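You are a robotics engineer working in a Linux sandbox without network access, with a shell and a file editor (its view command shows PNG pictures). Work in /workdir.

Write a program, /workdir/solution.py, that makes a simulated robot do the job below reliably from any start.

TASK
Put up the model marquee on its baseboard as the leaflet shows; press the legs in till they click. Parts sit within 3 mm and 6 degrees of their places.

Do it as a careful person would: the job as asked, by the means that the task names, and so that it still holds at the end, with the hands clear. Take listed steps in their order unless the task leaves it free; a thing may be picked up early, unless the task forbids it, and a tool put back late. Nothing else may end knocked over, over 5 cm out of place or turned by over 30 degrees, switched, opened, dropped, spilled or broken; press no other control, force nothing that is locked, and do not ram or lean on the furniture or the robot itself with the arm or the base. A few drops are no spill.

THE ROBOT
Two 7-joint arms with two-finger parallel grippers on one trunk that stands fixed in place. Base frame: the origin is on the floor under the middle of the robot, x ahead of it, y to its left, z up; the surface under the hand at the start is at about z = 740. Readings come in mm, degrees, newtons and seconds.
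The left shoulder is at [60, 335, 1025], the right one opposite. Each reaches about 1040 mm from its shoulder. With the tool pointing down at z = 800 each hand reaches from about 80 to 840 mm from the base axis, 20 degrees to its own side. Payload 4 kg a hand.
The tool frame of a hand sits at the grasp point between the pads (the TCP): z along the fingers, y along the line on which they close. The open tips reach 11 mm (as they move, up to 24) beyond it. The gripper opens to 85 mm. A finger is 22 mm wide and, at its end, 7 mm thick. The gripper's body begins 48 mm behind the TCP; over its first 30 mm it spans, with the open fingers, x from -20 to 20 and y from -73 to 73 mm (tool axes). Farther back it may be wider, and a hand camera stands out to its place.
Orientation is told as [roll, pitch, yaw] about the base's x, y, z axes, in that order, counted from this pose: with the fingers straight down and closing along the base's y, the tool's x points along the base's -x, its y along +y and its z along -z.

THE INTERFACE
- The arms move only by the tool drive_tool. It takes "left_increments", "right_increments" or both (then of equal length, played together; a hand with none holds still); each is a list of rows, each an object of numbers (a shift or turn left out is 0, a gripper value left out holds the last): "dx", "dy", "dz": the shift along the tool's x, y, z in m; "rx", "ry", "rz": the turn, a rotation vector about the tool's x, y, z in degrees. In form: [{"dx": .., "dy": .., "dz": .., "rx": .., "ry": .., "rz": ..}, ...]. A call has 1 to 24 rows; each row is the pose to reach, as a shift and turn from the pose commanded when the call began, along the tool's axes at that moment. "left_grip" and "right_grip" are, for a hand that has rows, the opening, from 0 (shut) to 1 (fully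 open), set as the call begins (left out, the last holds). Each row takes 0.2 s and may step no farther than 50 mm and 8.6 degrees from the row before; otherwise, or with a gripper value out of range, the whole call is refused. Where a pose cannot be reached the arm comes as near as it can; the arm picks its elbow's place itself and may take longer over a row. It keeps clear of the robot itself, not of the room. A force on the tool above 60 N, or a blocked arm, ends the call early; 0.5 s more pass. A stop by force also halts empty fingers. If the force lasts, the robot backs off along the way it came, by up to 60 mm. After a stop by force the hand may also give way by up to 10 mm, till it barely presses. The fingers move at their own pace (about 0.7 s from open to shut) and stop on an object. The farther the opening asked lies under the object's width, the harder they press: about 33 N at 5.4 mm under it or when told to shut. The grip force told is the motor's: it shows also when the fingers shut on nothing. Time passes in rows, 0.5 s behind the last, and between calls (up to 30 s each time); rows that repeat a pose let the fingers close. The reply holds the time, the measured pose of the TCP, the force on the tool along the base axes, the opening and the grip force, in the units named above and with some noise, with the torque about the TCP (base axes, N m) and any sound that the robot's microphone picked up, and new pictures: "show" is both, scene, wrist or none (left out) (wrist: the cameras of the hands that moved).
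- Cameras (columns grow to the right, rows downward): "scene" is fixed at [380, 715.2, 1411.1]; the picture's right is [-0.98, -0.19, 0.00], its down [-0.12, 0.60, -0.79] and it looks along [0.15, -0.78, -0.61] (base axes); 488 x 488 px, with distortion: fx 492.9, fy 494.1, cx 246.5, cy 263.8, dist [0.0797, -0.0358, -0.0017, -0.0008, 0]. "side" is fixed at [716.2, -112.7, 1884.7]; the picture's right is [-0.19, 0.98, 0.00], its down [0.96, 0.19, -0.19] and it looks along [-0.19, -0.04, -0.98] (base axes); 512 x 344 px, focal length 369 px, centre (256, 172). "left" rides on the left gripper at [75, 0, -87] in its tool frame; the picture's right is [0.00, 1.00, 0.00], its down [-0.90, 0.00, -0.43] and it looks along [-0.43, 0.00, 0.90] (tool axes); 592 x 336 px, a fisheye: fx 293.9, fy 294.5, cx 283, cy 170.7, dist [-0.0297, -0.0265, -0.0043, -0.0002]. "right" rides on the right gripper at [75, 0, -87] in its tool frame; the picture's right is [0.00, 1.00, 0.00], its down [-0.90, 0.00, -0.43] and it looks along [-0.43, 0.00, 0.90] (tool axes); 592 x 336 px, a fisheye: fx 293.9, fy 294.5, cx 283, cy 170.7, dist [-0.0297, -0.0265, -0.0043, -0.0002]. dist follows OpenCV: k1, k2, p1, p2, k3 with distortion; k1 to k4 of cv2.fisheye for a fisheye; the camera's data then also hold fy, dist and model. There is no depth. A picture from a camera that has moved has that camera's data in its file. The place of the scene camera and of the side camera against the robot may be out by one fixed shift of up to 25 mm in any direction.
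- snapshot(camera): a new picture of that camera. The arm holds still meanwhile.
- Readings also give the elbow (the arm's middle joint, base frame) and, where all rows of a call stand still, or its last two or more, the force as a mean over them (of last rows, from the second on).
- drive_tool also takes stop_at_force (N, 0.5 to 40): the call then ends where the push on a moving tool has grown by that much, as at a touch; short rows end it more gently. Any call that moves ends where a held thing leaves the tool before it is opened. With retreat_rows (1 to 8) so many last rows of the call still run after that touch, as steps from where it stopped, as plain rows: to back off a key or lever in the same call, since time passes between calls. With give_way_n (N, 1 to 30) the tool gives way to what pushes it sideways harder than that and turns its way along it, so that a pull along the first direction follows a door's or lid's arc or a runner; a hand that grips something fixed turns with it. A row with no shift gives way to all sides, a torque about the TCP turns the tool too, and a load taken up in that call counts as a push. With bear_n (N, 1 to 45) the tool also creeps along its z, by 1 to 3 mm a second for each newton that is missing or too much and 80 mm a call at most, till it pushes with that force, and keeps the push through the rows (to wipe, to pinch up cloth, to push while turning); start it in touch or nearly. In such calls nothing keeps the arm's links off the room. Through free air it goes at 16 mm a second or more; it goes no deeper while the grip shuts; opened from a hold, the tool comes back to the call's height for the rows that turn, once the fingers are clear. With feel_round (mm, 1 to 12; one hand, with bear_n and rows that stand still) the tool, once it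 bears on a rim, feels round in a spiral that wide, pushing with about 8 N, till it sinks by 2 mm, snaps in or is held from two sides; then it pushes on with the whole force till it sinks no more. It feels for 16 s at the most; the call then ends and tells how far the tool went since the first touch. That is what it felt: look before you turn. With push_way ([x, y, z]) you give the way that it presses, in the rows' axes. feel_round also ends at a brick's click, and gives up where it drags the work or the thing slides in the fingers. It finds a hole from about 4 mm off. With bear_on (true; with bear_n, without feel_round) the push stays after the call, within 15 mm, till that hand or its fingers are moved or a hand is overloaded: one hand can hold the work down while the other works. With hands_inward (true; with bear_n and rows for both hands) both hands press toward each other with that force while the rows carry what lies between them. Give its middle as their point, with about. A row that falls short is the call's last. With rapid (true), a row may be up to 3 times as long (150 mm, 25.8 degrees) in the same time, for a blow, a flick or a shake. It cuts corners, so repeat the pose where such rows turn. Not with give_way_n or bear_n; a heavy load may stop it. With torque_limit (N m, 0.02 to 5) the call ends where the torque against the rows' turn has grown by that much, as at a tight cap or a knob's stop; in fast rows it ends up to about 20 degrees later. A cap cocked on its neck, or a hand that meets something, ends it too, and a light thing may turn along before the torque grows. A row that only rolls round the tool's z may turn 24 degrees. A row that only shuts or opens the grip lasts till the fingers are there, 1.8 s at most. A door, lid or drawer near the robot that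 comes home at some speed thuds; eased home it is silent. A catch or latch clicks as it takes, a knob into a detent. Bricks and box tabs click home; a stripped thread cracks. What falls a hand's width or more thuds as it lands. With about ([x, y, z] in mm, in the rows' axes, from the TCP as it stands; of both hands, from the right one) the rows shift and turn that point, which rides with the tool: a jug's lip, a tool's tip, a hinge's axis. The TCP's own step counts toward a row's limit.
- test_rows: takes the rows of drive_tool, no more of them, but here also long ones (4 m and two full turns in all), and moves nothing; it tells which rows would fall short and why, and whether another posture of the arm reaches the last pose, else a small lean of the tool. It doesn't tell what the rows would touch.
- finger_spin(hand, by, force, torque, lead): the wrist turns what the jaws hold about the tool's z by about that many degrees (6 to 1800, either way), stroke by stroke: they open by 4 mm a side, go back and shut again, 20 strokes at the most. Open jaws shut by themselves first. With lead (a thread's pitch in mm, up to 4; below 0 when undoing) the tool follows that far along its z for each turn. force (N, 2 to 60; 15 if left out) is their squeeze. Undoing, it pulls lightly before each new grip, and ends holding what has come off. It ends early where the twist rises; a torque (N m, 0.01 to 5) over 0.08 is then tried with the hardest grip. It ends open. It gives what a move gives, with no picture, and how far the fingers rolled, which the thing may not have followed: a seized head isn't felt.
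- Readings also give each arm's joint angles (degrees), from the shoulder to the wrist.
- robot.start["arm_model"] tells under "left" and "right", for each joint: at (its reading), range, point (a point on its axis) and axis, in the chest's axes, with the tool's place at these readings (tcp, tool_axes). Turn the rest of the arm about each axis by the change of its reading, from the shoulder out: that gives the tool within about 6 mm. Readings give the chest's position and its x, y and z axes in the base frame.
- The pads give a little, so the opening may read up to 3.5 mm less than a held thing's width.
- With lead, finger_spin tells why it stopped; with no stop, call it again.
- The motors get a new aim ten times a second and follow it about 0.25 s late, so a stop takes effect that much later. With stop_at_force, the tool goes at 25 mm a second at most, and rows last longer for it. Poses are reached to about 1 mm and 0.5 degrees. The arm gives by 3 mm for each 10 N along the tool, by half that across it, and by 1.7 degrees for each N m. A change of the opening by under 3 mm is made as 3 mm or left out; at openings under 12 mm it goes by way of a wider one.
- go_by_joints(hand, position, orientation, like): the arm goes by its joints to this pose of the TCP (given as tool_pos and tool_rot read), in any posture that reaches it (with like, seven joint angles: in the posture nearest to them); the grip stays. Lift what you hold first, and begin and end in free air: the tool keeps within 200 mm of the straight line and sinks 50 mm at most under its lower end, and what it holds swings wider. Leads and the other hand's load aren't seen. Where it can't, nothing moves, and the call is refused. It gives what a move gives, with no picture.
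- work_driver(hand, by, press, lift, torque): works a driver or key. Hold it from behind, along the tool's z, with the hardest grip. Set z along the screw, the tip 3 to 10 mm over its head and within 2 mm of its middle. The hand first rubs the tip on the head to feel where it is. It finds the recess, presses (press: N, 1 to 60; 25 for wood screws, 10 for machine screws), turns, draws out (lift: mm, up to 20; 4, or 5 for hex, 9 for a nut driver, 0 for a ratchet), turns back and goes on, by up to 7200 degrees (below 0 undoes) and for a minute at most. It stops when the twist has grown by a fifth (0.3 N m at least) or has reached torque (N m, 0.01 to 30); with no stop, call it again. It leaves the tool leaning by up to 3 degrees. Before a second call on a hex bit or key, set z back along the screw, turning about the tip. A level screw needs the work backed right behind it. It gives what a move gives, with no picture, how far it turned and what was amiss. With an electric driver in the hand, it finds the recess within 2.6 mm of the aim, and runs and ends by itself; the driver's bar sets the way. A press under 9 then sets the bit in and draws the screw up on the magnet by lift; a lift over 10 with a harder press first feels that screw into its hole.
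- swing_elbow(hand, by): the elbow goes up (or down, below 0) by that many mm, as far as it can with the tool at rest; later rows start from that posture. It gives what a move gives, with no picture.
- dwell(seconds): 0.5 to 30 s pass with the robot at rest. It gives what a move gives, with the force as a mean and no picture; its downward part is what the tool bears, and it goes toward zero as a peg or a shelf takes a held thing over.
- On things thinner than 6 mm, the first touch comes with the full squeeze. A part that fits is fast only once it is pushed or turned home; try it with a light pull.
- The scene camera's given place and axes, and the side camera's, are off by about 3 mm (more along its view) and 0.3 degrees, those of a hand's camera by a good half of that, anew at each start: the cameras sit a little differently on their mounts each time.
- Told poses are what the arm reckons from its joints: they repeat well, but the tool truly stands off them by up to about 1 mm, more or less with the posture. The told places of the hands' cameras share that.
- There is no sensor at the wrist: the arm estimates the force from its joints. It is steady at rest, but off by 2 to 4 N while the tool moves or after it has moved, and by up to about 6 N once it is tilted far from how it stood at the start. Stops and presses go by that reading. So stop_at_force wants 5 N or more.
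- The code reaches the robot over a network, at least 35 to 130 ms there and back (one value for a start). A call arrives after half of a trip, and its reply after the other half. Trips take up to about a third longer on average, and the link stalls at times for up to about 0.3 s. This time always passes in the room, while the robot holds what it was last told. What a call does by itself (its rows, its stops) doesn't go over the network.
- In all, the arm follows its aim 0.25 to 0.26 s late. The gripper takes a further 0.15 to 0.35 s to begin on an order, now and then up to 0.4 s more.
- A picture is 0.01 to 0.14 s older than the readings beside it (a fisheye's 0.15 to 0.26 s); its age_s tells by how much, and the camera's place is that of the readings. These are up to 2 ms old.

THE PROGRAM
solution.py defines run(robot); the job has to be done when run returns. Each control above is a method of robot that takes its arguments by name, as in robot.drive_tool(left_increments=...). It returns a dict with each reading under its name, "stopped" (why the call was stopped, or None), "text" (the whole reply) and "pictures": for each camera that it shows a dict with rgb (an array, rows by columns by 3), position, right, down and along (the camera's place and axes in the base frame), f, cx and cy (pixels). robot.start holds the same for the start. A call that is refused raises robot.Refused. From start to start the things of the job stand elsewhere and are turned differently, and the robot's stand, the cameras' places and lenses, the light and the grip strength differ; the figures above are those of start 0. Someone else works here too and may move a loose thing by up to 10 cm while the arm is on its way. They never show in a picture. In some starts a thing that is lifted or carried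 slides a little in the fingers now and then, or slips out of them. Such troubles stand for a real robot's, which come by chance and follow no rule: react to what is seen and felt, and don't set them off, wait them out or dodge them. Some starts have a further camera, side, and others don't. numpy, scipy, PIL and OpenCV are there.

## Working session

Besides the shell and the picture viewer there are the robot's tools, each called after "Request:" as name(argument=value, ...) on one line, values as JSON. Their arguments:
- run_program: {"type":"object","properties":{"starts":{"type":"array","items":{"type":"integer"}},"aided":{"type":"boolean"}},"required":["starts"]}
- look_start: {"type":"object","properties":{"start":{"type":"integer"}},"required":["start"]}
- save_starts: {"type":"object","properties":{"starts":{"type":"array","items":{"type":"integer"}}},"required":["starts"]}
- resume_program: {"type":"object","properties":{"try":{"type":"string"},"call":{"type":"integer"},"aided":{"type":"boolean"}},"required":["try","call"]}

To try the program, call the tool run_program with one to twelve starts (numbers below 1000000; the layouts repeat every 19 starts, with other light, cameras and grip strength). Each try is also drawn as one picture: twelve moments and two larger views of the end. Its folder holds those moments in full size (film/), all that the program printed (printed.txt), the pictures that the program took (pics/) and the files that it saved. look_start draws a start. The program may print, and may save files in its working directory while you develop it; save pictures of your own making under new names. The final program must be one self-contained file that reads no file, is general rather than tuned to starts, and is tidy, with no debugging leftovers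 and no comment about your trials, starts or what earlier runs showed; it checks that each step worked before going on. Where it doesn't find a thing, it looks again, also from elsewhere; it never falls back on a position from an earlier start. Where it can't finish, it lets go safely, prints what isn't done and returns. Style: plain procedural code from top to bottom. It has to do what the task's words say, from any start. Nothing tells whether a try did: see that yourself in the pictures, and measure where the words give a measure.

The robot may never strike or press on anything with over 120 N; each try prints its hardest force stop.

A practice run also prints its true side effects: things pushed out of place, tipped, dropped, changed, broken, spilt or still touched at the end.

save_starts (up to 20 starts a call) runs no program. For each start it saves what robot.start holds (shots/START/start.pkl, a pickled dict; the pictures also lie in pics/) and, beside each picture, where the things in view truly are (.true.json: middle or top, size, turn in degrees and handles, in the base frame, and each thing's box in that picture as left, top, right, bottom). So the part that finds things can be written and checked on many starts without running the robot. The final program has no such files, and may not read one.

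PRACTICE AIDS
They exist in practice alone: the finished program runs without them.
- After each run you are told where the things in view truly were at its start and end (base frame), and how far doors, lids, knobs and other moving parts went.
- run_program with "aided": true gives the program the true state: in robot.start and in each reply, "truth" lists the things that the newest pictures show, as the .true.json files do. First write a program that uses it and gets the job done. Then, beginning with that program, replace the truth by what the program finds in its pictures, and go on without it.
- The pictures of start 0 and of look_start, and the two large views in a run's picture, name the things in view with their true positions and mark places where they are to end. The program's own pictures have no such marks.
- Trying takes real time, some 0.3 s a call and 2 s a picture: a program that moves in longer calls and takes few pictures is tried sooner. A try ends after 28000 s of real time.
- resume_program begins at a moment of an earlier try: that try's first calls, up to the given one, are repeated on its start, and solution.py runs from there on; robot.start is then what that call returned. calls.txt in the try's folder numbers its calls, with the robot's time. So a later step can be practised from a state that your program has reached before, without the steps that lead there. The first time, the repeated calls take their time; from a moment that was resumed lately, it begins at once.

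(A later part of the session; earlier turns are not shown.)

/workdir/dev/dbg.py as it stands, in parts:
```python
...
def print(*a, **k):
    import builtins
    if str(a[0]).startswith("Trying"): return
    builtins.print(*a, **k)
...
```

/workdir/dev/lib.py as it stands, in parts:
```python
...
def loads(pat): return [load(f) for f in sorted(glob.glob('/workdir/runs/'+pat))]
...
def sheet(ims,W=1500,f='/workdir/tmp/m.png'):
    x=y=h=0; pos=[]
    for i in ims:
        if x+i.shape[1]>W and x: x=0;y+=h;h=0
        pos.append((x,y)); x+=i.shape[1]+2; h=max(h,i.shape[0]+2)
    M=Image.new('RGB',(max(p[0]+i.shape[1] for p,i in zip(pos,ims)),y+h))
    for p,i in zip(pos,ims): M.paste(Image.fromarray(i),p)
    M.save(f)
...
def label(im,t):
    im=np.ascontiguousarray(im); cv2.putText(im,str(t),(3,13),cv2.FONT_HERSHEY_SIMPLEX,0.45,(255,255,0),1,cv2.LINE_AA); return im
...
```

```bash
cd /workdir; for s in 48 49 50 53; do echo == $s; grep -E "FAKE|TROUBLE|hunt|gone|=====" runs/015_start$s/dbg.txt | cut -c1-150 | head -$([ $s = 50 ] && echo 70 || echo 26); done
```

```text
== 48
[34] ===== 0 leg left direct 10 [ 1.74  0.   91.85] 27 0.2 120
[42] FAKE board [624.71 -45.25 740.11] -81.9918546830976
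[42] TROUBLE the board is not where it was
[52] hunt board 0.1 [642.49 -46.4  757.21] [ 0. -0.  1.] [698.99 -51.93 740.11]
[66] hunt leg 0.25 [429.86 214.6  800.43] [-0.  0.  1.] [428.87 215.2  769.05]
[66] ===== 0 leg right direct 0 [ 0.  0. 92.] 27 0.0 208
[75] TROUBLE the board is not where it was
[85] hunt board 0.14 [615.31 -45.78 758.39] [-0.02  0.    1.  ] [642.49 -46.4  740.11]
[102] hunt leg 0.22 [437.94 166.5  800.84] [-0. -0.  1.] [438.71 166.48 769.59]
[102] ===== 0 leg left direct 0 [ 0.  0. 92.] 27 0.0 296
[110] TROUBLE the board is not where it was
[120] hunt board 0.13 [615.84 -45.65 759.38] [-0.02  0.    1.  ] [615.31 -45.78 740.11]
[136] hunt leg 0.23 [437.92 165.39 800.43] [0. 0. 1.] [437.43 165.47 769.03]
[136] ===== 0 leg left direct 0 [ 0.  0. 92.] 27 0.0 380
[144] TROUBLE the board is not where it was
[154] hunt board 0.13 [615.92 -45.54 759.99] [-0.03  0.    1.  ] [615.84 -45.65 740.11]
[168] hunt leg 0.23 [388.76 157.33 800.67] [-0. -0.  1.] [388.27 157.54 769.27]
[168] ===== 0 leg left direct 0 [ 0.  0. 92.] 27 0.0 467
[176] TROUBLE the board is not where it was
[187] hunt board 0.12 [616.14 -45.49 760.39] [-0.03 -0.    1.  ] [615.92 -45.54 740.11]
[201] hunt leg 0.26 [438.55 166.08 800.3 ] [-0.  0.  1.] [438.1  166.15 769.08]
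[201] ===== 0 leg left direct 0 [ 0.  0. 92.] 27 0.0 544
[209] TROUBLE the board is not where it was
[219] hunt board 0.12 [616.31 -45.66 760.66] [-0.04 -0.01  1.  ] [616.14 -45.49 740.11]
== 49
[68] ===== 0 leg left direct 0 [ 0.  0. 92.] 27 0.0 168
[83] ===== 1 leg left direct 10 [ 1.74  0.   91.85] 27 0.2 199
[91] FAKE board [525.2  -49.15 739.92] -89.48408726201482
[91] TROUBLE the board is not where it was
[102] hunt board 0.39 [525.49 -50.26 756.83] [ 0. -0.  1.] [589.55 -68.37 865.84]
[111] hunt board 0.22 [522.52 -48.8  757.51] [-0.  0.  1.] [525.49 -50.26 756.83]
[125] hunt leg 0.22 [324.74 131.83 800.02] [-0. -0.  1.] [324.05 132.01 769.27]
[125] ===== 1 leg left direct 10 [ 1.74  0.   91.85] 27 0.2 294
[140] ===== 2 leg right direct 0 [ 0.  0. 92.] 27 0.0 322
[144] FAKE leg rack [301.8  183.32 739.86] -92.75333515835794
[144] TROUBLE the leg is not where it was
[155] hunt leg rack 0.29 [302.01 183.04 754.2 ] [0. 0. 1.] [316.04  90.18 853.96]
[164] hunt leg rack 0.28 [301.81 183.22 754.61] [0. 0. 1.] [302.01 183.04 754.2 ]
[164] ===== 2 leg right direct 0 [ 0.  0. 92.] 27 0.0 369
[181] ===== 3 leg right direct 0 [ 0.  0. 92.] 27 0.0 397
[196] ===== 4 leg right direct 0 [ 0.  0. 92.] 27 0.0 421
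[211] ===== 5 leg right direct 0 [ 0.  0. 92.] 27 0.0 442
[226] TROUBLE no truss is to be seen
[234] hunt truss 0.06 [335.88 -79.28 753.58] [-0.17 -0.41 -0.89] [ 527.6  -166.26  759.13]
[243] hunt truss 0 [ 527.6  -166.26  896.12] [ 0. -0.  1.] [ 640.   -279.38  740.15]
[252] hunt truss 0.1 [565.85 135.87 815.27] [-0.96  0.27 -0.11] [640.   -51.25 774.64]
[263] hunt truss 0.1 [533.68 211.87 777.62] [-0.23 -0.46  0.86] [565.85 135.87 815.27]
[272] hunt truss 0.11 [555.14 267.12 776.14] [-0.2  -0.37  0.91] [533.68 211.87 777.62]
[272] ===== 6 truss right direct 0 [ 0.  0. 62.] 29 0.0 632
[276] TROUBLE the truss is not where it was
[287] hunt truss 0.09 [567.18 256.46 747.51] [-0.4  -0.92 -0.02] [555.14 267.12 740.15]
== 50
[34] ===== 0 leg left direct 10 [ 1.74  0.   91.85] 27 0.2 120
[36] FAKE leg rack [446.36 207.84 740.39] -90.95469014965343
[36] TROUBLE the leg is not where it was
[44] hunt leg rack 0.36 [446.76 207.2  755.01] [-0.  0.  1.] [445.04 249.6  854.52]
[53] hunt leg rack 0.33 [446.47 207.15 754.72] [-0.  0.  1.] [446.76 207.2  755.01]
[53] ===== 0 leg left direct 10 [ 1.74  0.   91.85] 27 0.2 170
[68] ===== 1 leg right direct 10 [ 1.74  0.   91.85] 27 0.2 204
[84] ===== 2 leg right direct 10 [ 1.74  0.   91.85] 27 0.2 233
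[92] FAKE board [611.35 -82.04 740.23] -85.46925893227522
[92] TROUBLE the board is not where it was
[102] hunt board 0.09 [ 619.63 -103.57  757.12] [-0.    0.01  1.  ] [ 586.28 -156.52  866.31]
[113] hunt board 0.09 [632.6  -75.97 757.47] [-0.  0.  1.] [ 619.63 -103.57  757.12]
[122] hunt board 0.11 [630.99 -78.38 757.21] [0.   0.01 1.  ] [ 640.   -101.25  866.31]
[131] hunt board 0.01 [ 597.96 -257.13  757.23] [-0.  0.  1.] [ 640.   -328.13  866.31]
[142] hunt board 0.03 [ 586.56 -156.87  757.35] [-0. -0.  1.] [ 400.   -101.25  866.31]
[151] hunt board 0.01 [ 585.97 -156.57  757.44] [-0.01  0.01  1.  ] [ 400.   -328.13  866.31]
[160] hunt board 0.04 [566.5   10.41 757.05] [ 0.01 -0.02  1.  ] [640.   125.62 866.31]
[169] hunt board 0.02 [ 586.42 -158.08  757.54] [-0.   -0.01  1.  ] [400.   125.62 866.31]
[179] hunt board 0 [ 586.28 -156.52  757.23] [ 0. -0.  1.] [ 640.   -555.    804.51]
[188] hunt board 0 [ 586.28 -156.52  757.23] [ 0. -0.  1.] [ 400.   -555.    869.96]
[199] hunt board 0 [ 586.28 -156.52  757.23] [ 0. -0.  1.] [640.   352.5  739.96]
[208] hunt board 0 [ 586.28 -156.52  757.23] [ 0. -0.  1.] [400.   352.5  739.96]
[225] hunt leg 0.17 [471.02 157.27 800.56] [0. 0. 1.] [470.89 157.37 769.62]
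[225] ===== 2 leg left direct 0 [ 0.  0. 92.] 27 0.0 594
[233] TROUBLE the board is not where it was
[243] hunt board 0.4 [611.46 -81.88 757.5 ] [ 0. -0.  1.] [630.99 -78.38 868.98]
[252] hunt board 0.35 [611.59 -82.01 757.54] [ 0. -0.  1.] [611.46 -81.88 757.5 ]
[268] hunt leg 0.24 [422.92 257.62 800.28] [0. 0. 1.] [422.78 258.22 769.21]
[268] ===== 2 leg right direct 10 [ 1.74  0.   91.85] 27 0.2 703
[284] ===== 3 leg right direct 10 [ 1.74  0.   91.85] 27 0.2 732
[299] ===== 4 leg right direct 10 [ 1.74  0.   91.85] 27 0.2 752
[314] ===== 5 leg right direct 20 [ 3.42  0.   91.4 ] 27 0.6 774
[329] ===== 6 truss right direct 40 [-6.43  0.   59.66] 29 2.6 837
[342] ===== 7 truss left direct 20 [-3.42  0.   61.4 ] 29 0.6 868
[357] ===== 8 truss left direct 0 [ 0.  0. 62.] 29 0.0 892
[360] FAKE truss rack [678.6 203.5 740.5] -10.67458359840896
[360] TROUBLE the truss is not where it was
[369] hunt truss rack 0.24 [678.58 203.25 745.33] [0. 0. 1.] [716.77 134.88 834.5 ]
[378] hunt truss rack 0.39 [678.55 203.45 745.51] [ 0. -0.  1.] [678.58 203.25 745.33]
[378] ===== 8 truss left direct 0 [ 0.  0. 62.] 29 0.0 928
[402] ===== 9 rail right direct 10 [-43.21   0.    23.22] 23 1.7 980
[415] ===== 10 rail right direct 0 [-40.   0.  22.] 23 1.1 1006
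[418] FAKE rail rack [424.5  -86.89 740.87] -90.67874092723176
[418] TROUBLE the rail is not where it was
[426] hunt rail rack 0.34 [423.96 -87.36 748.64] [0. 0. 1.] [367.89 -58.06 765.99]
[426] ===== 10 rail right direct 0 [-40.   0.  22.] 23 1.1 1026
[439] ===== 11 rail right direct 10 [-41.74   0.    14.85] 30 0.2 1048
[465] ===== 12 finial right direct 10 [ 1.74  0.   32.55] 32 0.2 1103
[479] ===== 13 finial right direct 0 [ 0.   0.  32.7] 32 0.0 1132
[487] FAKE board [611.24 -81.55 740.7 ] -85.43670380097299
[487] TROUBLE the board is not where it was
[497] hunt board 0.32 [612.09 -82.04 756.94] [ 0. -0.  1.] [568.   -75.47 869.96]
[506] hunt board 0.32 [612.09 -81.94 757.03] [ 0. -0.  1.] [612.09 -82.04 756.94]
[521] hunt finial 0.34 [ 493.02 -391.64  755.37] [0. 0. 1.] [ 492.73 -392.94  739.96]
[521] ===== 13 finial right direct 10 [ 1.74  0.   32.55] 32 0.2 1246
[535] ===== 14 finial right direct 10 [ 1.74  0.   32.55] 32 0.2 1279
[544] TROUBLE the right hand did not get where it was sent (it fell short)
[559] hunt finial 0.33 [ 414.57 -321.97  755.7 ] [0.01 0.   1.  ] [ 415.04 -325.01  739.96]
[559] ===== 14 finial right direct 10 [ 1.74  0.   32.55] 32 0.2 1343
[568] TROUBLE the right hand did not get where it was sent (it fell short)
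[583] hunt finial 0.32 [ 439.58 -255.63  755.18] [0. 0. 1.] [ 439.88 -260.25  739.96]
[583] ===== 14 finial right direct 10 [-1.74  0.   32.55] 32 0.2 1402
[595] TROUBLE the right hand did not get where it was sent (it fell short)
[611] hunt finial 0.34 [ 485.   -316.46  755.13] [0.01 0.   1.  ] [ 484.9  -315.86  739.96]
[611] ===== 14 finial right direct 10 [ 1.74  0.   32.55] 32 0.2 1473
[621] TROUBLE the right hand did not get where it was sent (it fell short)
[636] hunt finial 0.33 [ 439.51 -256.77  755.23] [0. 0. 1.] [ 439.66 -257.97  739.96]
[636] ===== 14 finial right direct 10 [ 1.74  0.   32.55] 32 0.2 1562
[646] TROUBLE the right hand did not get where it was sent (it fell short)
[661] hunt finial 0.34 [ 415.   -322.96  755.41] [0. 0. 1.] [ 415.28 -328.28  739.96]
== 53
[68] TROUBLE no leg is to be seen
[77] hunt leg 0 [647.07  72.04 811.76] [ 0. -0.  1.] [647.07  72.04 773.78]
[86] hunt leg 0 [647.07  72.04 811.76] [ 0. -0.  1.] [640.   179.89 739.83]
[96] hunt leg 0 [647.07  72.04 811.76] [ 0. -0.  1.] [640.   -48.96 774.64]
[106] hunt leg 0 [647.07  72.04 811.76] [ 0. -0.  1.] [400.   179.89 739.83]
[117] hunt leg 0 [647.07  72.04 811.76] [ 0. -0.  1.] [400.   -48.96 739.83]
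[128] hunt leg 0 [647.07  72.04 811.76] [ 0. -0.  1.] [640.   408.74 739.83]
[139] hunt leg 0 [647.07  72.04 811.76] [ 0. -0.  1.] [ 640.   -277.81  789.06]
[148] hunt leg 0 [647.07  72.04 811.76] [ 0. -0.  1.] [400.   408.74 739.83]
[157] hunt leg 0 [647.07  72.04 811.76] [ 0. -0.  1.] [ 400.   -277.81  770.02]
[167] hunt leg 0 [647.07  72.04 811.76] [ 0. -0.  1.] [ 640.   -506.66  776.48]
[176] hunt leg 0 [647.07  72.04 811.76] [ 0. -0.  1.] [ 400.   -506.66  869.83]
[176] TROUBLE no leg is to be seen
[187] hunt leg 0 [646.61  71.96 811.69] [ 0. -0.  1.] [646.61  71.96 773.73]
[196] hunt leg 0 [646.61  71.96 811.69] [ 0. -0.  1.] [640.   179.89 739.83]
[206] hunt leg 0 [646.61  71.96 811.69] [ 0. -0.  1.] [640.   -48.96 774.41]
[216] hunt leg 0 [646.61  71.96 811.69] [ 0. -0.  1.] [400.   179.89 739.83]
[226] hunt leg 0 [646.61  71.96 811.69] [ 0. -0.  1.] [400.   -48.96 739.83]
[237] hunt leg 0 [646.61  71.96 811.69] [ 0. -0.  1.] [640.   408.74 739.83]
[246] hunt leg 0 [646.61  71.96 811.69] [ 0. -0.  1.] [ 640.   -277.81  788.92]
[255] hunt leg 0 [646.61  71.96 811.69] [ 0. -0.  1.] [400.   408.74 739.83]
[264] hunt leg 0 [646.61  71.96 811.69] [ 0. -0.  1.] [ 400.   -277.81  770.29]
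[274] hunt leg 0 [646.61  71.96 811.69] [ 0. -0.  1.] [ 640.   -506.66  776.93]
[283] hunt leg 0 [646.61  71.96 811.69] [ 0. -0.  1.] [ 400.   -506.66  869.83]
[283] TROUBLE no leg is to be seen
```

```bash
cd /workdir/dev; ls ../runs/015_start53 | head -30; cat > n1.py <<'E'
from lib import *
ims=[]
for s in (49,53):
    V=loads(f'015_start{s}/s*look_over*')
    ims+=[v['raw'] for v in V[:2]]+[np.uint8(np.clip(v['rgb']*255,0,255)) for v in V[:1]]
sheet(ims,1800)
E
OMP_NUM_THREADS=1 python3 n1.py; grep -n -B3 -A1 "fell short\|short" ../runs/015_start50/log.txt | sed -n 1,14p | cut -c1-420
```

```text
calls.txt
dbg.txt
film
film.png
log.txt
palettes.pk
pics
printed.txt
s0005_left_look_over_table-take_stock.pkl
s0007_left_look_over_table-take_stock.pkl
s0010_right_look_over_table-take_stock.pkl
s0012_right_look_over_table-take_stock.pkl
s0015_left_look_over_table-take_stock.pkl
s0019_left_look_over_table-take_stock.pkl
s0023_right_look_over_table-take_stock.pkl
s0027_right_look_over_table-take_stock.pkl
s0031_left_look_over_table-take_stock.pkl
s0035_left_look_over_table-take_stock.pkl
s0039_right_look_over_table-take_stock.pkl
s0043_right_look_over_table-take_stock.pkl
s0048_right_look_at-take_stock.pkl
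s0050_right_look_at-take_stock.pkl
s0052_right_look_at-take_stock.pkl
s0054_right_look_at-take_stock.pkl
s0056_right_look_at-take_stock.pkl
s0060_left_look_at-take_stock.pkl
s0062_left_look_at-take_stock.pkl
s0064_left_look_at-take_stock.pkl
s0066_left_look_at-take_stock.pkl
s0068_left_look_at-take_stock.pkl
```

View /workdir/tmp/m.png

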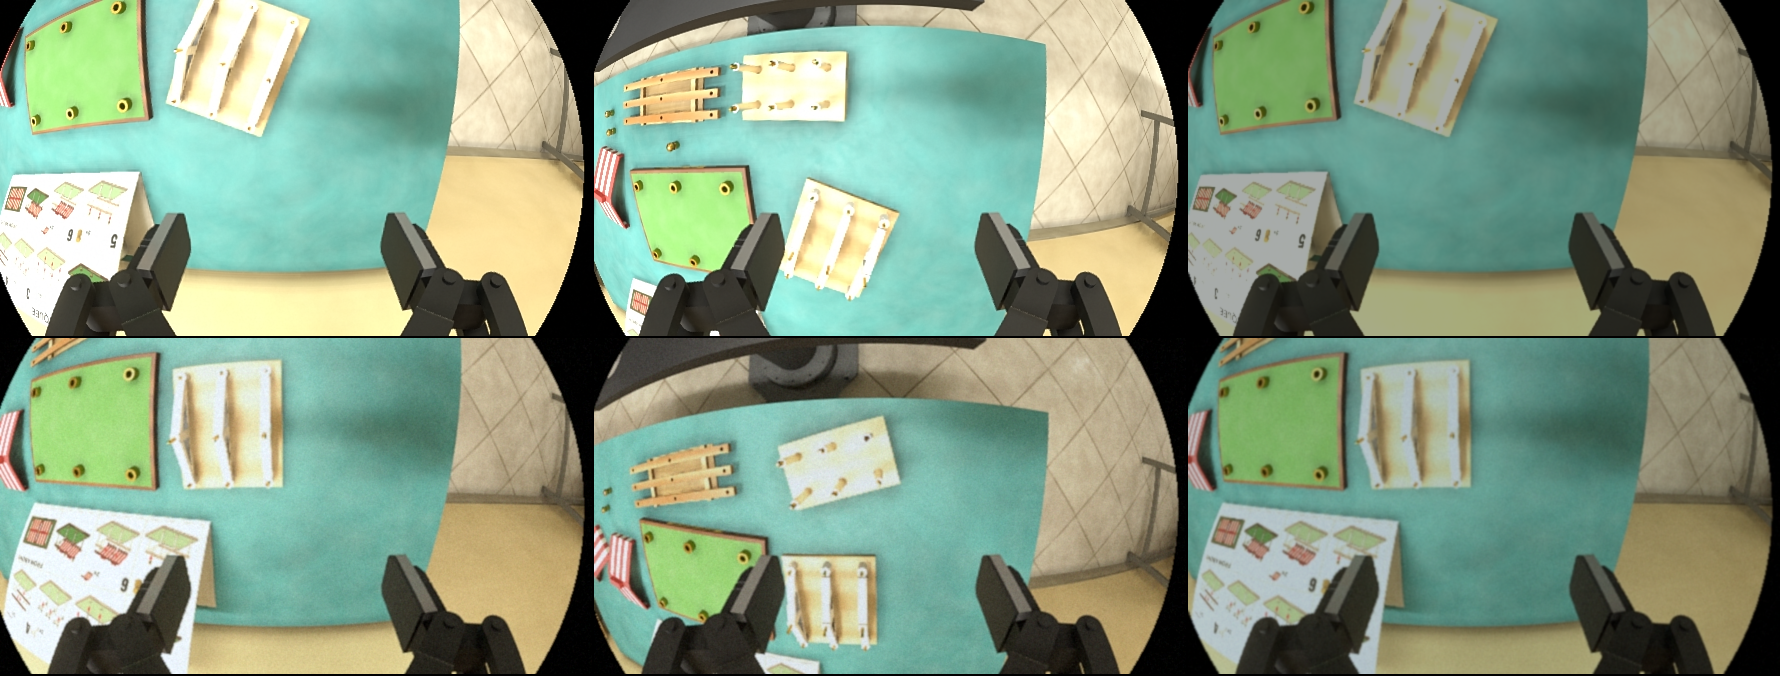

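Request:
save_starts(starts=[100,101,102,103,104,105,106,107,108,109,110,111,112,113,114,115,116,117,118,119])

```text
shots/100: start.pkl, pics/000_scene.true.json, pics/000_right.true.json, pics/000_left.true.json, pics/000_side.true.json
shots/101: start.pkl, pics/000_scene.true.json, pics/000_right.true.json, pics/000_left.true.json, pics/000_side.true.json
shots/102: start.pkl, pics/000_scene.true.json, pics/000_right.true.json, pics/000_left.true.json, pics/000_side.true.json
shots/103: start.pkl, pics/000_scene.true.json, pics/000_right.true.json, pics/000_left.true.json, pics/000_side.true.json
shots/104: start.pkl, pics/000_scene.true.json, pics/000_right.true.json, pics/000_left.true.json, pics/000_side.true.json
shots/105: start.pkl, pics/000_scene.true.json, pics/000_right.true.json, pics/000_left.true.json, pics/000_side.true.json
shots/106: start.pkl, pics/000_scene.true.json, pics/000_right.true.json, pics/000_left.true.json, pics/000_side.true.json
shots/107: start.pkl, pics/000_scene.true.json, pics/000_right.true.json, pics/000_left.true.json, pics/000_side.true.json
shots/108: start.pkl, pics/000_scene.true.json, pics/000_right.true.json, pics/000_left.true.json, pics/000_side.true.json
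shots/109: start.pkl, pics/000_scene.true.json, pics/000_right.true.json, pics/000_left.true.json, pics/000_side.true.json
shots/110: start.pkl, pics/000_scene.true.json, pics/000_right.true.json, pics/000_left.true.json, pics/000_side.true.json
shots/111: start.pkl, pics/000_scene.true.json, pics/000_right.true.json, pics/000_left.true.json, pics/000_side.true.json
shots/112: start.pkl, pics/000_scene.true.json, pics/000_right.true.json, pics/000_left.true.json, pics/000_side.true.json
shots/113: start.pkl, pics/000_scene.true.json, pics/000_right.true.json, pics/000_left.true.json, pics/000_side.true.json
shots/114: start.pkl, pics/000_scene.true.json, pics/000_right.true.json, pics/000_left.true.json, pics/000_side.true.json
shots/115: start.pkl, pics/000_scene.true.json, pics/000_right.true.json, pics/000_left.true.json, pics/000_side.true.json
shots/116: start.pkl, pics/000_scene.true.json, pics/000_right.true.json, pics/000_left.true.json, pics/000_side.true.json
shots/117: start.pkl, pics/000_scene.true.json, pics/000_right.true.json, pics/000_left.true.json, pics/000_side.true.json
shots/118: start.pkl, pics/000_scene.true.json, pics/000_right.true.json, pics/000_left.true.json, pics/000_side.true.json
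shots/119: start.pkl, pics/000_scene.true.json, pics/000_right.true.json, pics/000_left.true.json, pics/000_side.true.json
```

```bash
cd /workdir; grep -n -E "^54[2-4] " runs/015_start50/log.txt | cut -c1-600; ls shots | tr '\n' ' '; ls shots/100 shots/100/pics
```

```text
351:542 t=1351.2 follow<travel r n=19 [603.4, 31.5, 996.3] [-0.4, 9.8, -145.5] F=[0.9, 3.3, -2.0] w=14.9 J=[ 27  44 -15  52  11  75  -5] 
352:544 t=1353.6 follow<insert r n=5 [603.0, 32.8, 986.8] [-0.5, 10.3, -145.5] F=[-0.9, 1.3, 13.8] w=14.9 J=[ 27  44 -15  54  11  73  -5] 
0 1 10 100 101 102 103 104 105 106 107 108 109 11 110 111 112 113 114 115 116 117 118 119 12 13 14 15 16 17 18 2 3 4 5 6 7 8 9 shots/100:
pics
start.pkl

shots/100/pics:
000_left.json
000_left.png
000_left.true.json
000_right.json
000_right.png
000_right.true.json
000_scene.json
000_scene.png
000_scene.true.json
000_side.json
000_side.png
000_side.true.json
```

Request:
save_starts(starts=[120,121,122,123,124,125,126,127,128,129,130,131,132,133,134,135,136,137,138,139])

```text
shots/120: start.pkl, pics/000_scene.true.json, pics/000_right.true.json, pics/000_left.true.json, pics/000_side.true.json
shots/121: start.pkl, pics/000_scene.true.json, pics/000_right.true.json, pics/000_left.true.json, pics/000_side.true.json
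shots/122: start.pkl, pics/000_scene.true.json, pics/000_right.true.json, pics/000_left.true.json, pics/000_side.true.json
shots/123: start.pkl, pics/000_scene.true.json, pics/000_right.true.json, pics/000_left.true.json, pics/000_side.true.json
shots/124: start.pkl, pics/000_scene.true.json, pics/000_right.true.json, pics/000_left.true.json, pics/000_side.true.json
shots/125: start.pkl, pics/000_scene.true.json, pics/000_right.true.json, pics/000_left.true.json, pics/000_side.true.json
shots/126: start.pkl, pics/000_scene.true.json, pics/000_right.true.json, pics/000_left.true.json, pics/000_side.true.json
shots/127: start.pkl, pics/000_scene.true.json, pics/000_right.true.json, pics/000_left.true.json, pics/000_side.true.json
shots/128: start.pkl, pics/000_scene.true.json, pics/000_right.true.json, pics/000_left.true.json, pics/000_side.true.json
shots/129: start.pkl, pics/000_scene.true.json, pics/000_right.true.json, pics/000_left.true.json, pics/000_side.true.json
shots/130: start.pkl, pics/000_scene.true.json, pics/000_right.true.json, pics/000_left.true.json, pics/000_side.true.json
shots/131: start.pkl, pics/000_scene.true.json, pics/000_right.true.json, pics/000_left.true.json, pics/000_side.true.json
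shots/132: start.pkl, pics/000_scene.true.json, pics/000_right.true.json, pics/000_left.true.json, pics/000_side.true.json
shots/133: start.pkl, pics/000_scene.true.json, pics/000_right.true.json, pics/000_left.true.json, pics/000_side.true.json
shots/134: start.pkl, pics/000_scene.true.json, pics/000_right.true.json, pics/000_left.true.json, pics/000_side.true.json
shots/135: start.pkl, pics/000_scene.true.json, pics/000_right.true.json, pics/000_left.true.json, pics/000_side.true.json
shots/136: start.pkl, pics/000_scene.true.json, pics/000_right.true.json, pics/000_left.true.json, pics/000_side.true.json
shots/137: start.pkl, pics/000_scene.true.json, pics/000_right.true.json, pics/000_left.true.json, pics/000_side.true.json
shots/138: start.pkl, pics/000_scene.true.json, pics/000_right.true.json, pics/000_left.true.json, pics/000_side.true.json
shots/139: start.pkl, pics/000_scene.true.json, pics/000_right.true.json, pics/000_left.true.json, pics/000_side.true.json
```

Request:
save_starts(starts=[140,141,142,143,144,145,146,147,148,149,150,151,152,153,154,155,156,157,158,159])

```text
shots/140: start.pkl, pics/000_scene.true.json, pics/000_right.true.json, pics/000_left.true.json, pics/000_side.true.json
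shots/141: start.pkl, pics/000_scene.true.json, pics/000_right.true.json, pics/000_left.true.json, pics/000_side.true.json
shots/142: start.pkl, pics/000_scene.true.json, pics/000_right.true.json, pics/000_left.true.json, pics/000_side.true.json
shots/143: start.pkl, pics/000_scene.true.json, pics/000_right.true.json, pics/000_left.true.json, pics/000_side.true.json
shots/144: start.pkl, pics/000_scene.true.json, pics/000_right.true.json, pics/000_left.true.json, pics/000_side.true.json
shots/145: start.pkl, pics/000_scene.true.json, pics/000_right.true.json, pics/000_left.true.json, pics/000_side.true.json
shots/146: start.pkl, pics/000_scene.true.json, pics/000_right.true.json, pics/000_left.true.json, pics/000_side.true.json
shots/147: start.pkl, pics/000_scene.true.json, pics/000_right.true.json, pics/000_left.true.json, pics/000_side.true.json
shots/148: start.pkl, pics/000_scene.true.json, pics/000_right.true.json, pics/000_left.true.json, pics/000_side.true.json
shots/149: start.pkl, pics/000_scene.true.json, pics/000_right.true.json, pics/000_left.true.json, pics/000_side.true.json
shots/150: start.pkl, pics/000_scene.true.json, pics/000_right.true.json, pics/000_left.true.json, pics/000_side.true.json
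shots/151: start.pkl, pics/000_scene.true.json, pics/000_right.true.json, pics/000_left.true.json, pics/000_side.true.json
shots/152: start.pkl, pics/000_scene.true.json, pics/000_right.true.json, pics/000_left.true.json, pics/000_side.true.json
shots/153: start.pkl, pics/000_scene.true.json, pics/000_right.true.json, pics/000_left.true.json, pics/000_side.true.json
shots/154: start.pkl, pics/000_scene.true.json, pics/000_right.true.json, pics/000_left.true.json, pics/000_side.true.json
shots/155: start.pkl, pics/000_scene.true.json, pics/000_right.true.json, pics/000_left.true.json, pics/000_side.true.json
shots/156: start.pkl, pics/000_scene.true.json, pics/000_right.true.json, pics/000_left.true.json, pics/000_side.true.json
shots/157: start.pkl, pics/000_scene.true.json, pics/000_right.true.json, pics/000_left.true.json, pics/000_side.true.json
shots/158: start.pkl, pics/000_scene.true.json, pics/000_right.true.json, pics/000_left.true.json, pics/000_side.true.json
shots/159: start.pkl, pics/000_scene.true.json, pics/000_right.true.json, pics/000_left.true.json, pics/000_side.true.json
```

Request:
save_starts(starts=[160,161,162,163,164,165,166,167,168,169,170,171,172,173,174,175,176,177,178,179])

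```text
shots/160: start.pkl, pics/000_scene.true.json, pics/000_right.true.json, pics/000_left.true.json, pics/000_side.true.json
shots/161: start.pkl, pics/000_scene.true.json, pics/000_right.true.json, pics/000_left.true.json, pics/000_side.true.json
shots/162: start.pkl, pics/000_scene.true.json, pics/000_right.true.json, pics/000_left.true.json, pics/000_side.true.json
shots/163: start.pkl, pics/000_scene.true.json, pics/000_right.true.json, pics/000_left.true.json, pics/000_side.true.json
shots/164: start.pkl, pics/000_scene.true.json, pics/000_right.true.json, pics/000_left.true.json, pics/000_side.true.json
shots/165: start.pkl, pics/000_scene.true.json, pics/000_right.true.json, pics/000_left.true.json, pics/000_side.true.json
shots/166: start.pkl, pics/000_scene.true.json, pics/000_right.true.json, pics/000_left.true.json, pics/000_side.true.json
shots/167: start.pkl, pics/000_scene.true.json, pics/000_right.true.json, pics/000_left.true.json, pics/000_side.true.json
shots/168: start.pkl, pics/000_scene.true.json, pics/000_right.true.json, pics/000_left.true.json, pics/000_side.true.json
shots/169: start.pkl, pics/000_scene.true.json, pics/000_right.true.json, pics/000_left.true.json, pics/000_side.true.json
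shots/170: start.pkl, pics/000_scene.true.json, pics/000_right.true.json, pics/000_left.true.json, pics/000_side.true.json
shots/171: start.pkl, pics/000_scene.true.json, pics/000_right.true.json, pics/000_left.true.json, pics/000_side.true.json
shots/172: start.pkl, pics/000_scene.true.json, pics/000_right.true.json, pics/000_left.true.json, pics/000_side.true.json
shots/173: start.pkl, pics/000_scene.true.json, pics/000_right.true.json, pics/000_left.true.json, pics/000_side.true.json
shots/174: start.pkl, pics/000_scene.true.json, pics/000_right.true.json, pics/000_left.true.json, pics/000_side.true.json
shots/175: start.pkl, pics/000_scene.true.json, pics/000_right.true.json, pics/000_left.true.json, pics/000_side.true.json
shots/176: start.pkl, pics/000_scene.true.json, pics/000_right.true.json, pics/000_left.true.json, pics/000_side.true.json
shots/177: start.pkl, pics/000_scene.true.json, pics/000_right.true.json, pics/000_left.true.json, pics/000_side.true.json
shots/178: start.pkl, pics/000_scene.true.json, pics/000_right.true.json, pics/000_left.true.json, pics/000_side.true.json
shots/179: start.pkl, pics/000_scene.true.json, pics/000_right.true.json, pics/000_left.true.json, pics/000_side.true.json
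```

Request:
save_starts(starts=[180,181,182,183,184,185,186,187,188,189,190,191,192,193,194,195,196,197,49,53])

```text
shots/180: start.pkl, pics/000_scene.true.json, pics/000_right.true.json, pics/000_left.true.json, pics/000_side.true.json
shots/181: start.pkl, pics/000_scene.true.json, pics/000_right.true.json, pics/000_left.true.json, pics/000_side.true.json
shots/182: start.pkl, pics/000_scene.true.json, pics/000_right.true.json, pics/000_left.true.json, pics/000_side.true.json
shots/183: start.pkl, pics/000_scene.true.json, pics/000_right.true.json, pics/000_left.true.json, pics/000_side.true.json
shots/184: start.pkl, pics/000_scene.true.json, pics/000_right.true.json, pics/000_left.true.json, pics/000_side.true.json
shots/185: start.pkl, pics/000_scene.true.json, pics/000_right.true.json, pics/000_left.true.json, pics/000_side.true.json
shots/186: start.pkl, pics/000_scene.true.json, pics/000_right.true.json, pics/000_left.true.json, pics/000_side.true.json
shots/187: start.pkl, pics/000_scene.true.json, pics/000_right.true.json, pics/000_left.true.json, pics/000_side.true.json
shots/188: start.pkl, pics/000_scene.true.json, pics/000_right.true.json, pics/000_left.true.json, pics/000_side.true.json
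shots/189: start.pkl, pics/000_scene.true.json, pics/000_right.true.json, pics/000_left.true.json, pics/000_side.true.json
shots/190: start.pkl, pics/000_scene.true.json, pics/000_right.true.json, pics/000_left.true.json, pics/000_side.true.json
shots/191: start.pkl, pics/000_scene.true.json, pics/000_right.true.json, pics/000_left.true.json, pics/000_side.true.json
shots/192: start.pkl, pics/000_scene.true.json, pics/000_right.true.json, pics/000_left.true.json, pics/000_side.true.json
shots/193: start.pkl, pics/000_scene.true.json, pics/000_right.true.json, pics/000_left.true.json, pics/000_side.true.json
shots/194: start.pkl, pics/000_scene.true.json, pics/000_right.true.json, pics/000_left.true.json, pics/000_side.true.json
shots/195: start.pkl, pics/000_scene.true.json, pics/000_right.true.json, pics/000_left.true.json, pics/000_side.true.json
shots/196: start.pkl, pics/000_scene.true.json, pics/000_right.true.json, pics/000_left.true.json, pics/000_side.true.json
shots/197: start.pkl, pics/000_scene.true.json, pics/000_right.true.json, pics/000_left.true.json, pics/000_side.true.json
shots/49: start.pkl, pics/000_scene.true.json, pics/000_right.true.json, pics/000_left.true.json, pics/000_side.true.json
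shots/53: start.pkl, pics/000_scene.true.json, pics/000_right.true.json, pics/000_left.true.json, pics/000_side.true.json
```

```bash
cd /workdir/dev; cat > n2.py <<'E'
from lib import *
L=[]
for f in glob.glob('/workdir/shots/*/pics/000_left.png')+glob.glob('/workdir/shots/*/pics/000_right.png'):
    rgb=np.float32(Image.open(f).convert('RGB')); b=cv2.GaussianBlur(rgb,(0,0),0.6)
    hsv=cv2.cvtColor(b/255,cv2.COLOR_RGB2HSV); cloth=(np.abs(hsv[...,0]-178)<38)&(hsv[...,1]>0.2)&(hsv[...,2]>0.2)
    m=np.median(b[cloth],axis=0); hs=np.median(hsv[cloth],axis=0); g=rgb.mean(2)
    inner=cv2.erode(np.uint8(cloth),np.ones((9,9)))>0
    noise=np.std((g-cv2.GaussianBlur(g,(0,0),2))[inner])/m.mean()
    gg=cv2.GaussianBlur(g,(0,0),0.5); g2=cv2.GaussianBlur(g,(0,0),2)
    sharp=np.percentile(np.hypot(*np.gradient(gg)),98)/np.percentile(np.hypot(*np.gradient(g2)),98)
    L.append((f,[m.mean(),hs[0],hs[1],noise,sharp,np.log(m[0]/m[2]),cloth.mean()]))
A=np.array([l[1] for l in L]); print(len(A)); print(np.percentile(A,[0,2,10,50,90,98,100],axis=0))
ims=[]
for k,n,idx in((0,'bright',(-1,-2,-3,0,1,2)),(1,'hue',(0,-1)),(2,'sat',(0,-1)),(3,'noise',(-1,)),(4,'sharp',(0,))):
    o=np.argsort(A[:,k])
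    for i in idx: f=L[o[i]][0]; ims.append(label(np.array(Image.open(f).convert('RGB')),f'{n} {A[o[i],k]:.2f} '+f[15:]))
sheet(ims,1800)
E
OMP_NUM_THREADS=1 python3 n2.py
```

```text
238
[[ nan  nan  nan  nan 1.6   nan 0.  ]
 [ nan  nan  nan  nan 1.64  nan 0.31]
 [ nan  nan  nan  nan 1.74  nan 0.36]
 [ nan  nan  nan  nan 1.98  nan 0.4 ]
 [ nan  nan  nan  nan 2.19  nan 0.44]
 [ nan  nan  nan  nan 2.32  nan 0.45]
 [ nan  nan  nan  nan 2.38  nan 0.46]]
numpy/_core/_methods.py:222: RuntimeWarning: Degrees of freedom <= 0 for slice
  ret = _var(a, axis=axis, dtype=dtype, out=out, ddof=ddof,
numpy/_core/_methods.py:180: RuntimeWarning: invalid value encountered in divide
  arrmean = um.true_divide(arrmean, div, out=arrmean,
numpy/_core/_methods.py:214: RuntimeWarning: invalid value encountered in divide
  ret = ret.dtype.type(ret / rcount)
numpy/_core/fromnumeric.py:3860: RuntimeWarning: Mean of empty slice.
  return _methods._mean(a, axis=axis, dtype=dtype,
numpy/_core/_methods.py:136: RuntimeWarning: invalid value encountered in divide
  ret = um.true_divide(
```

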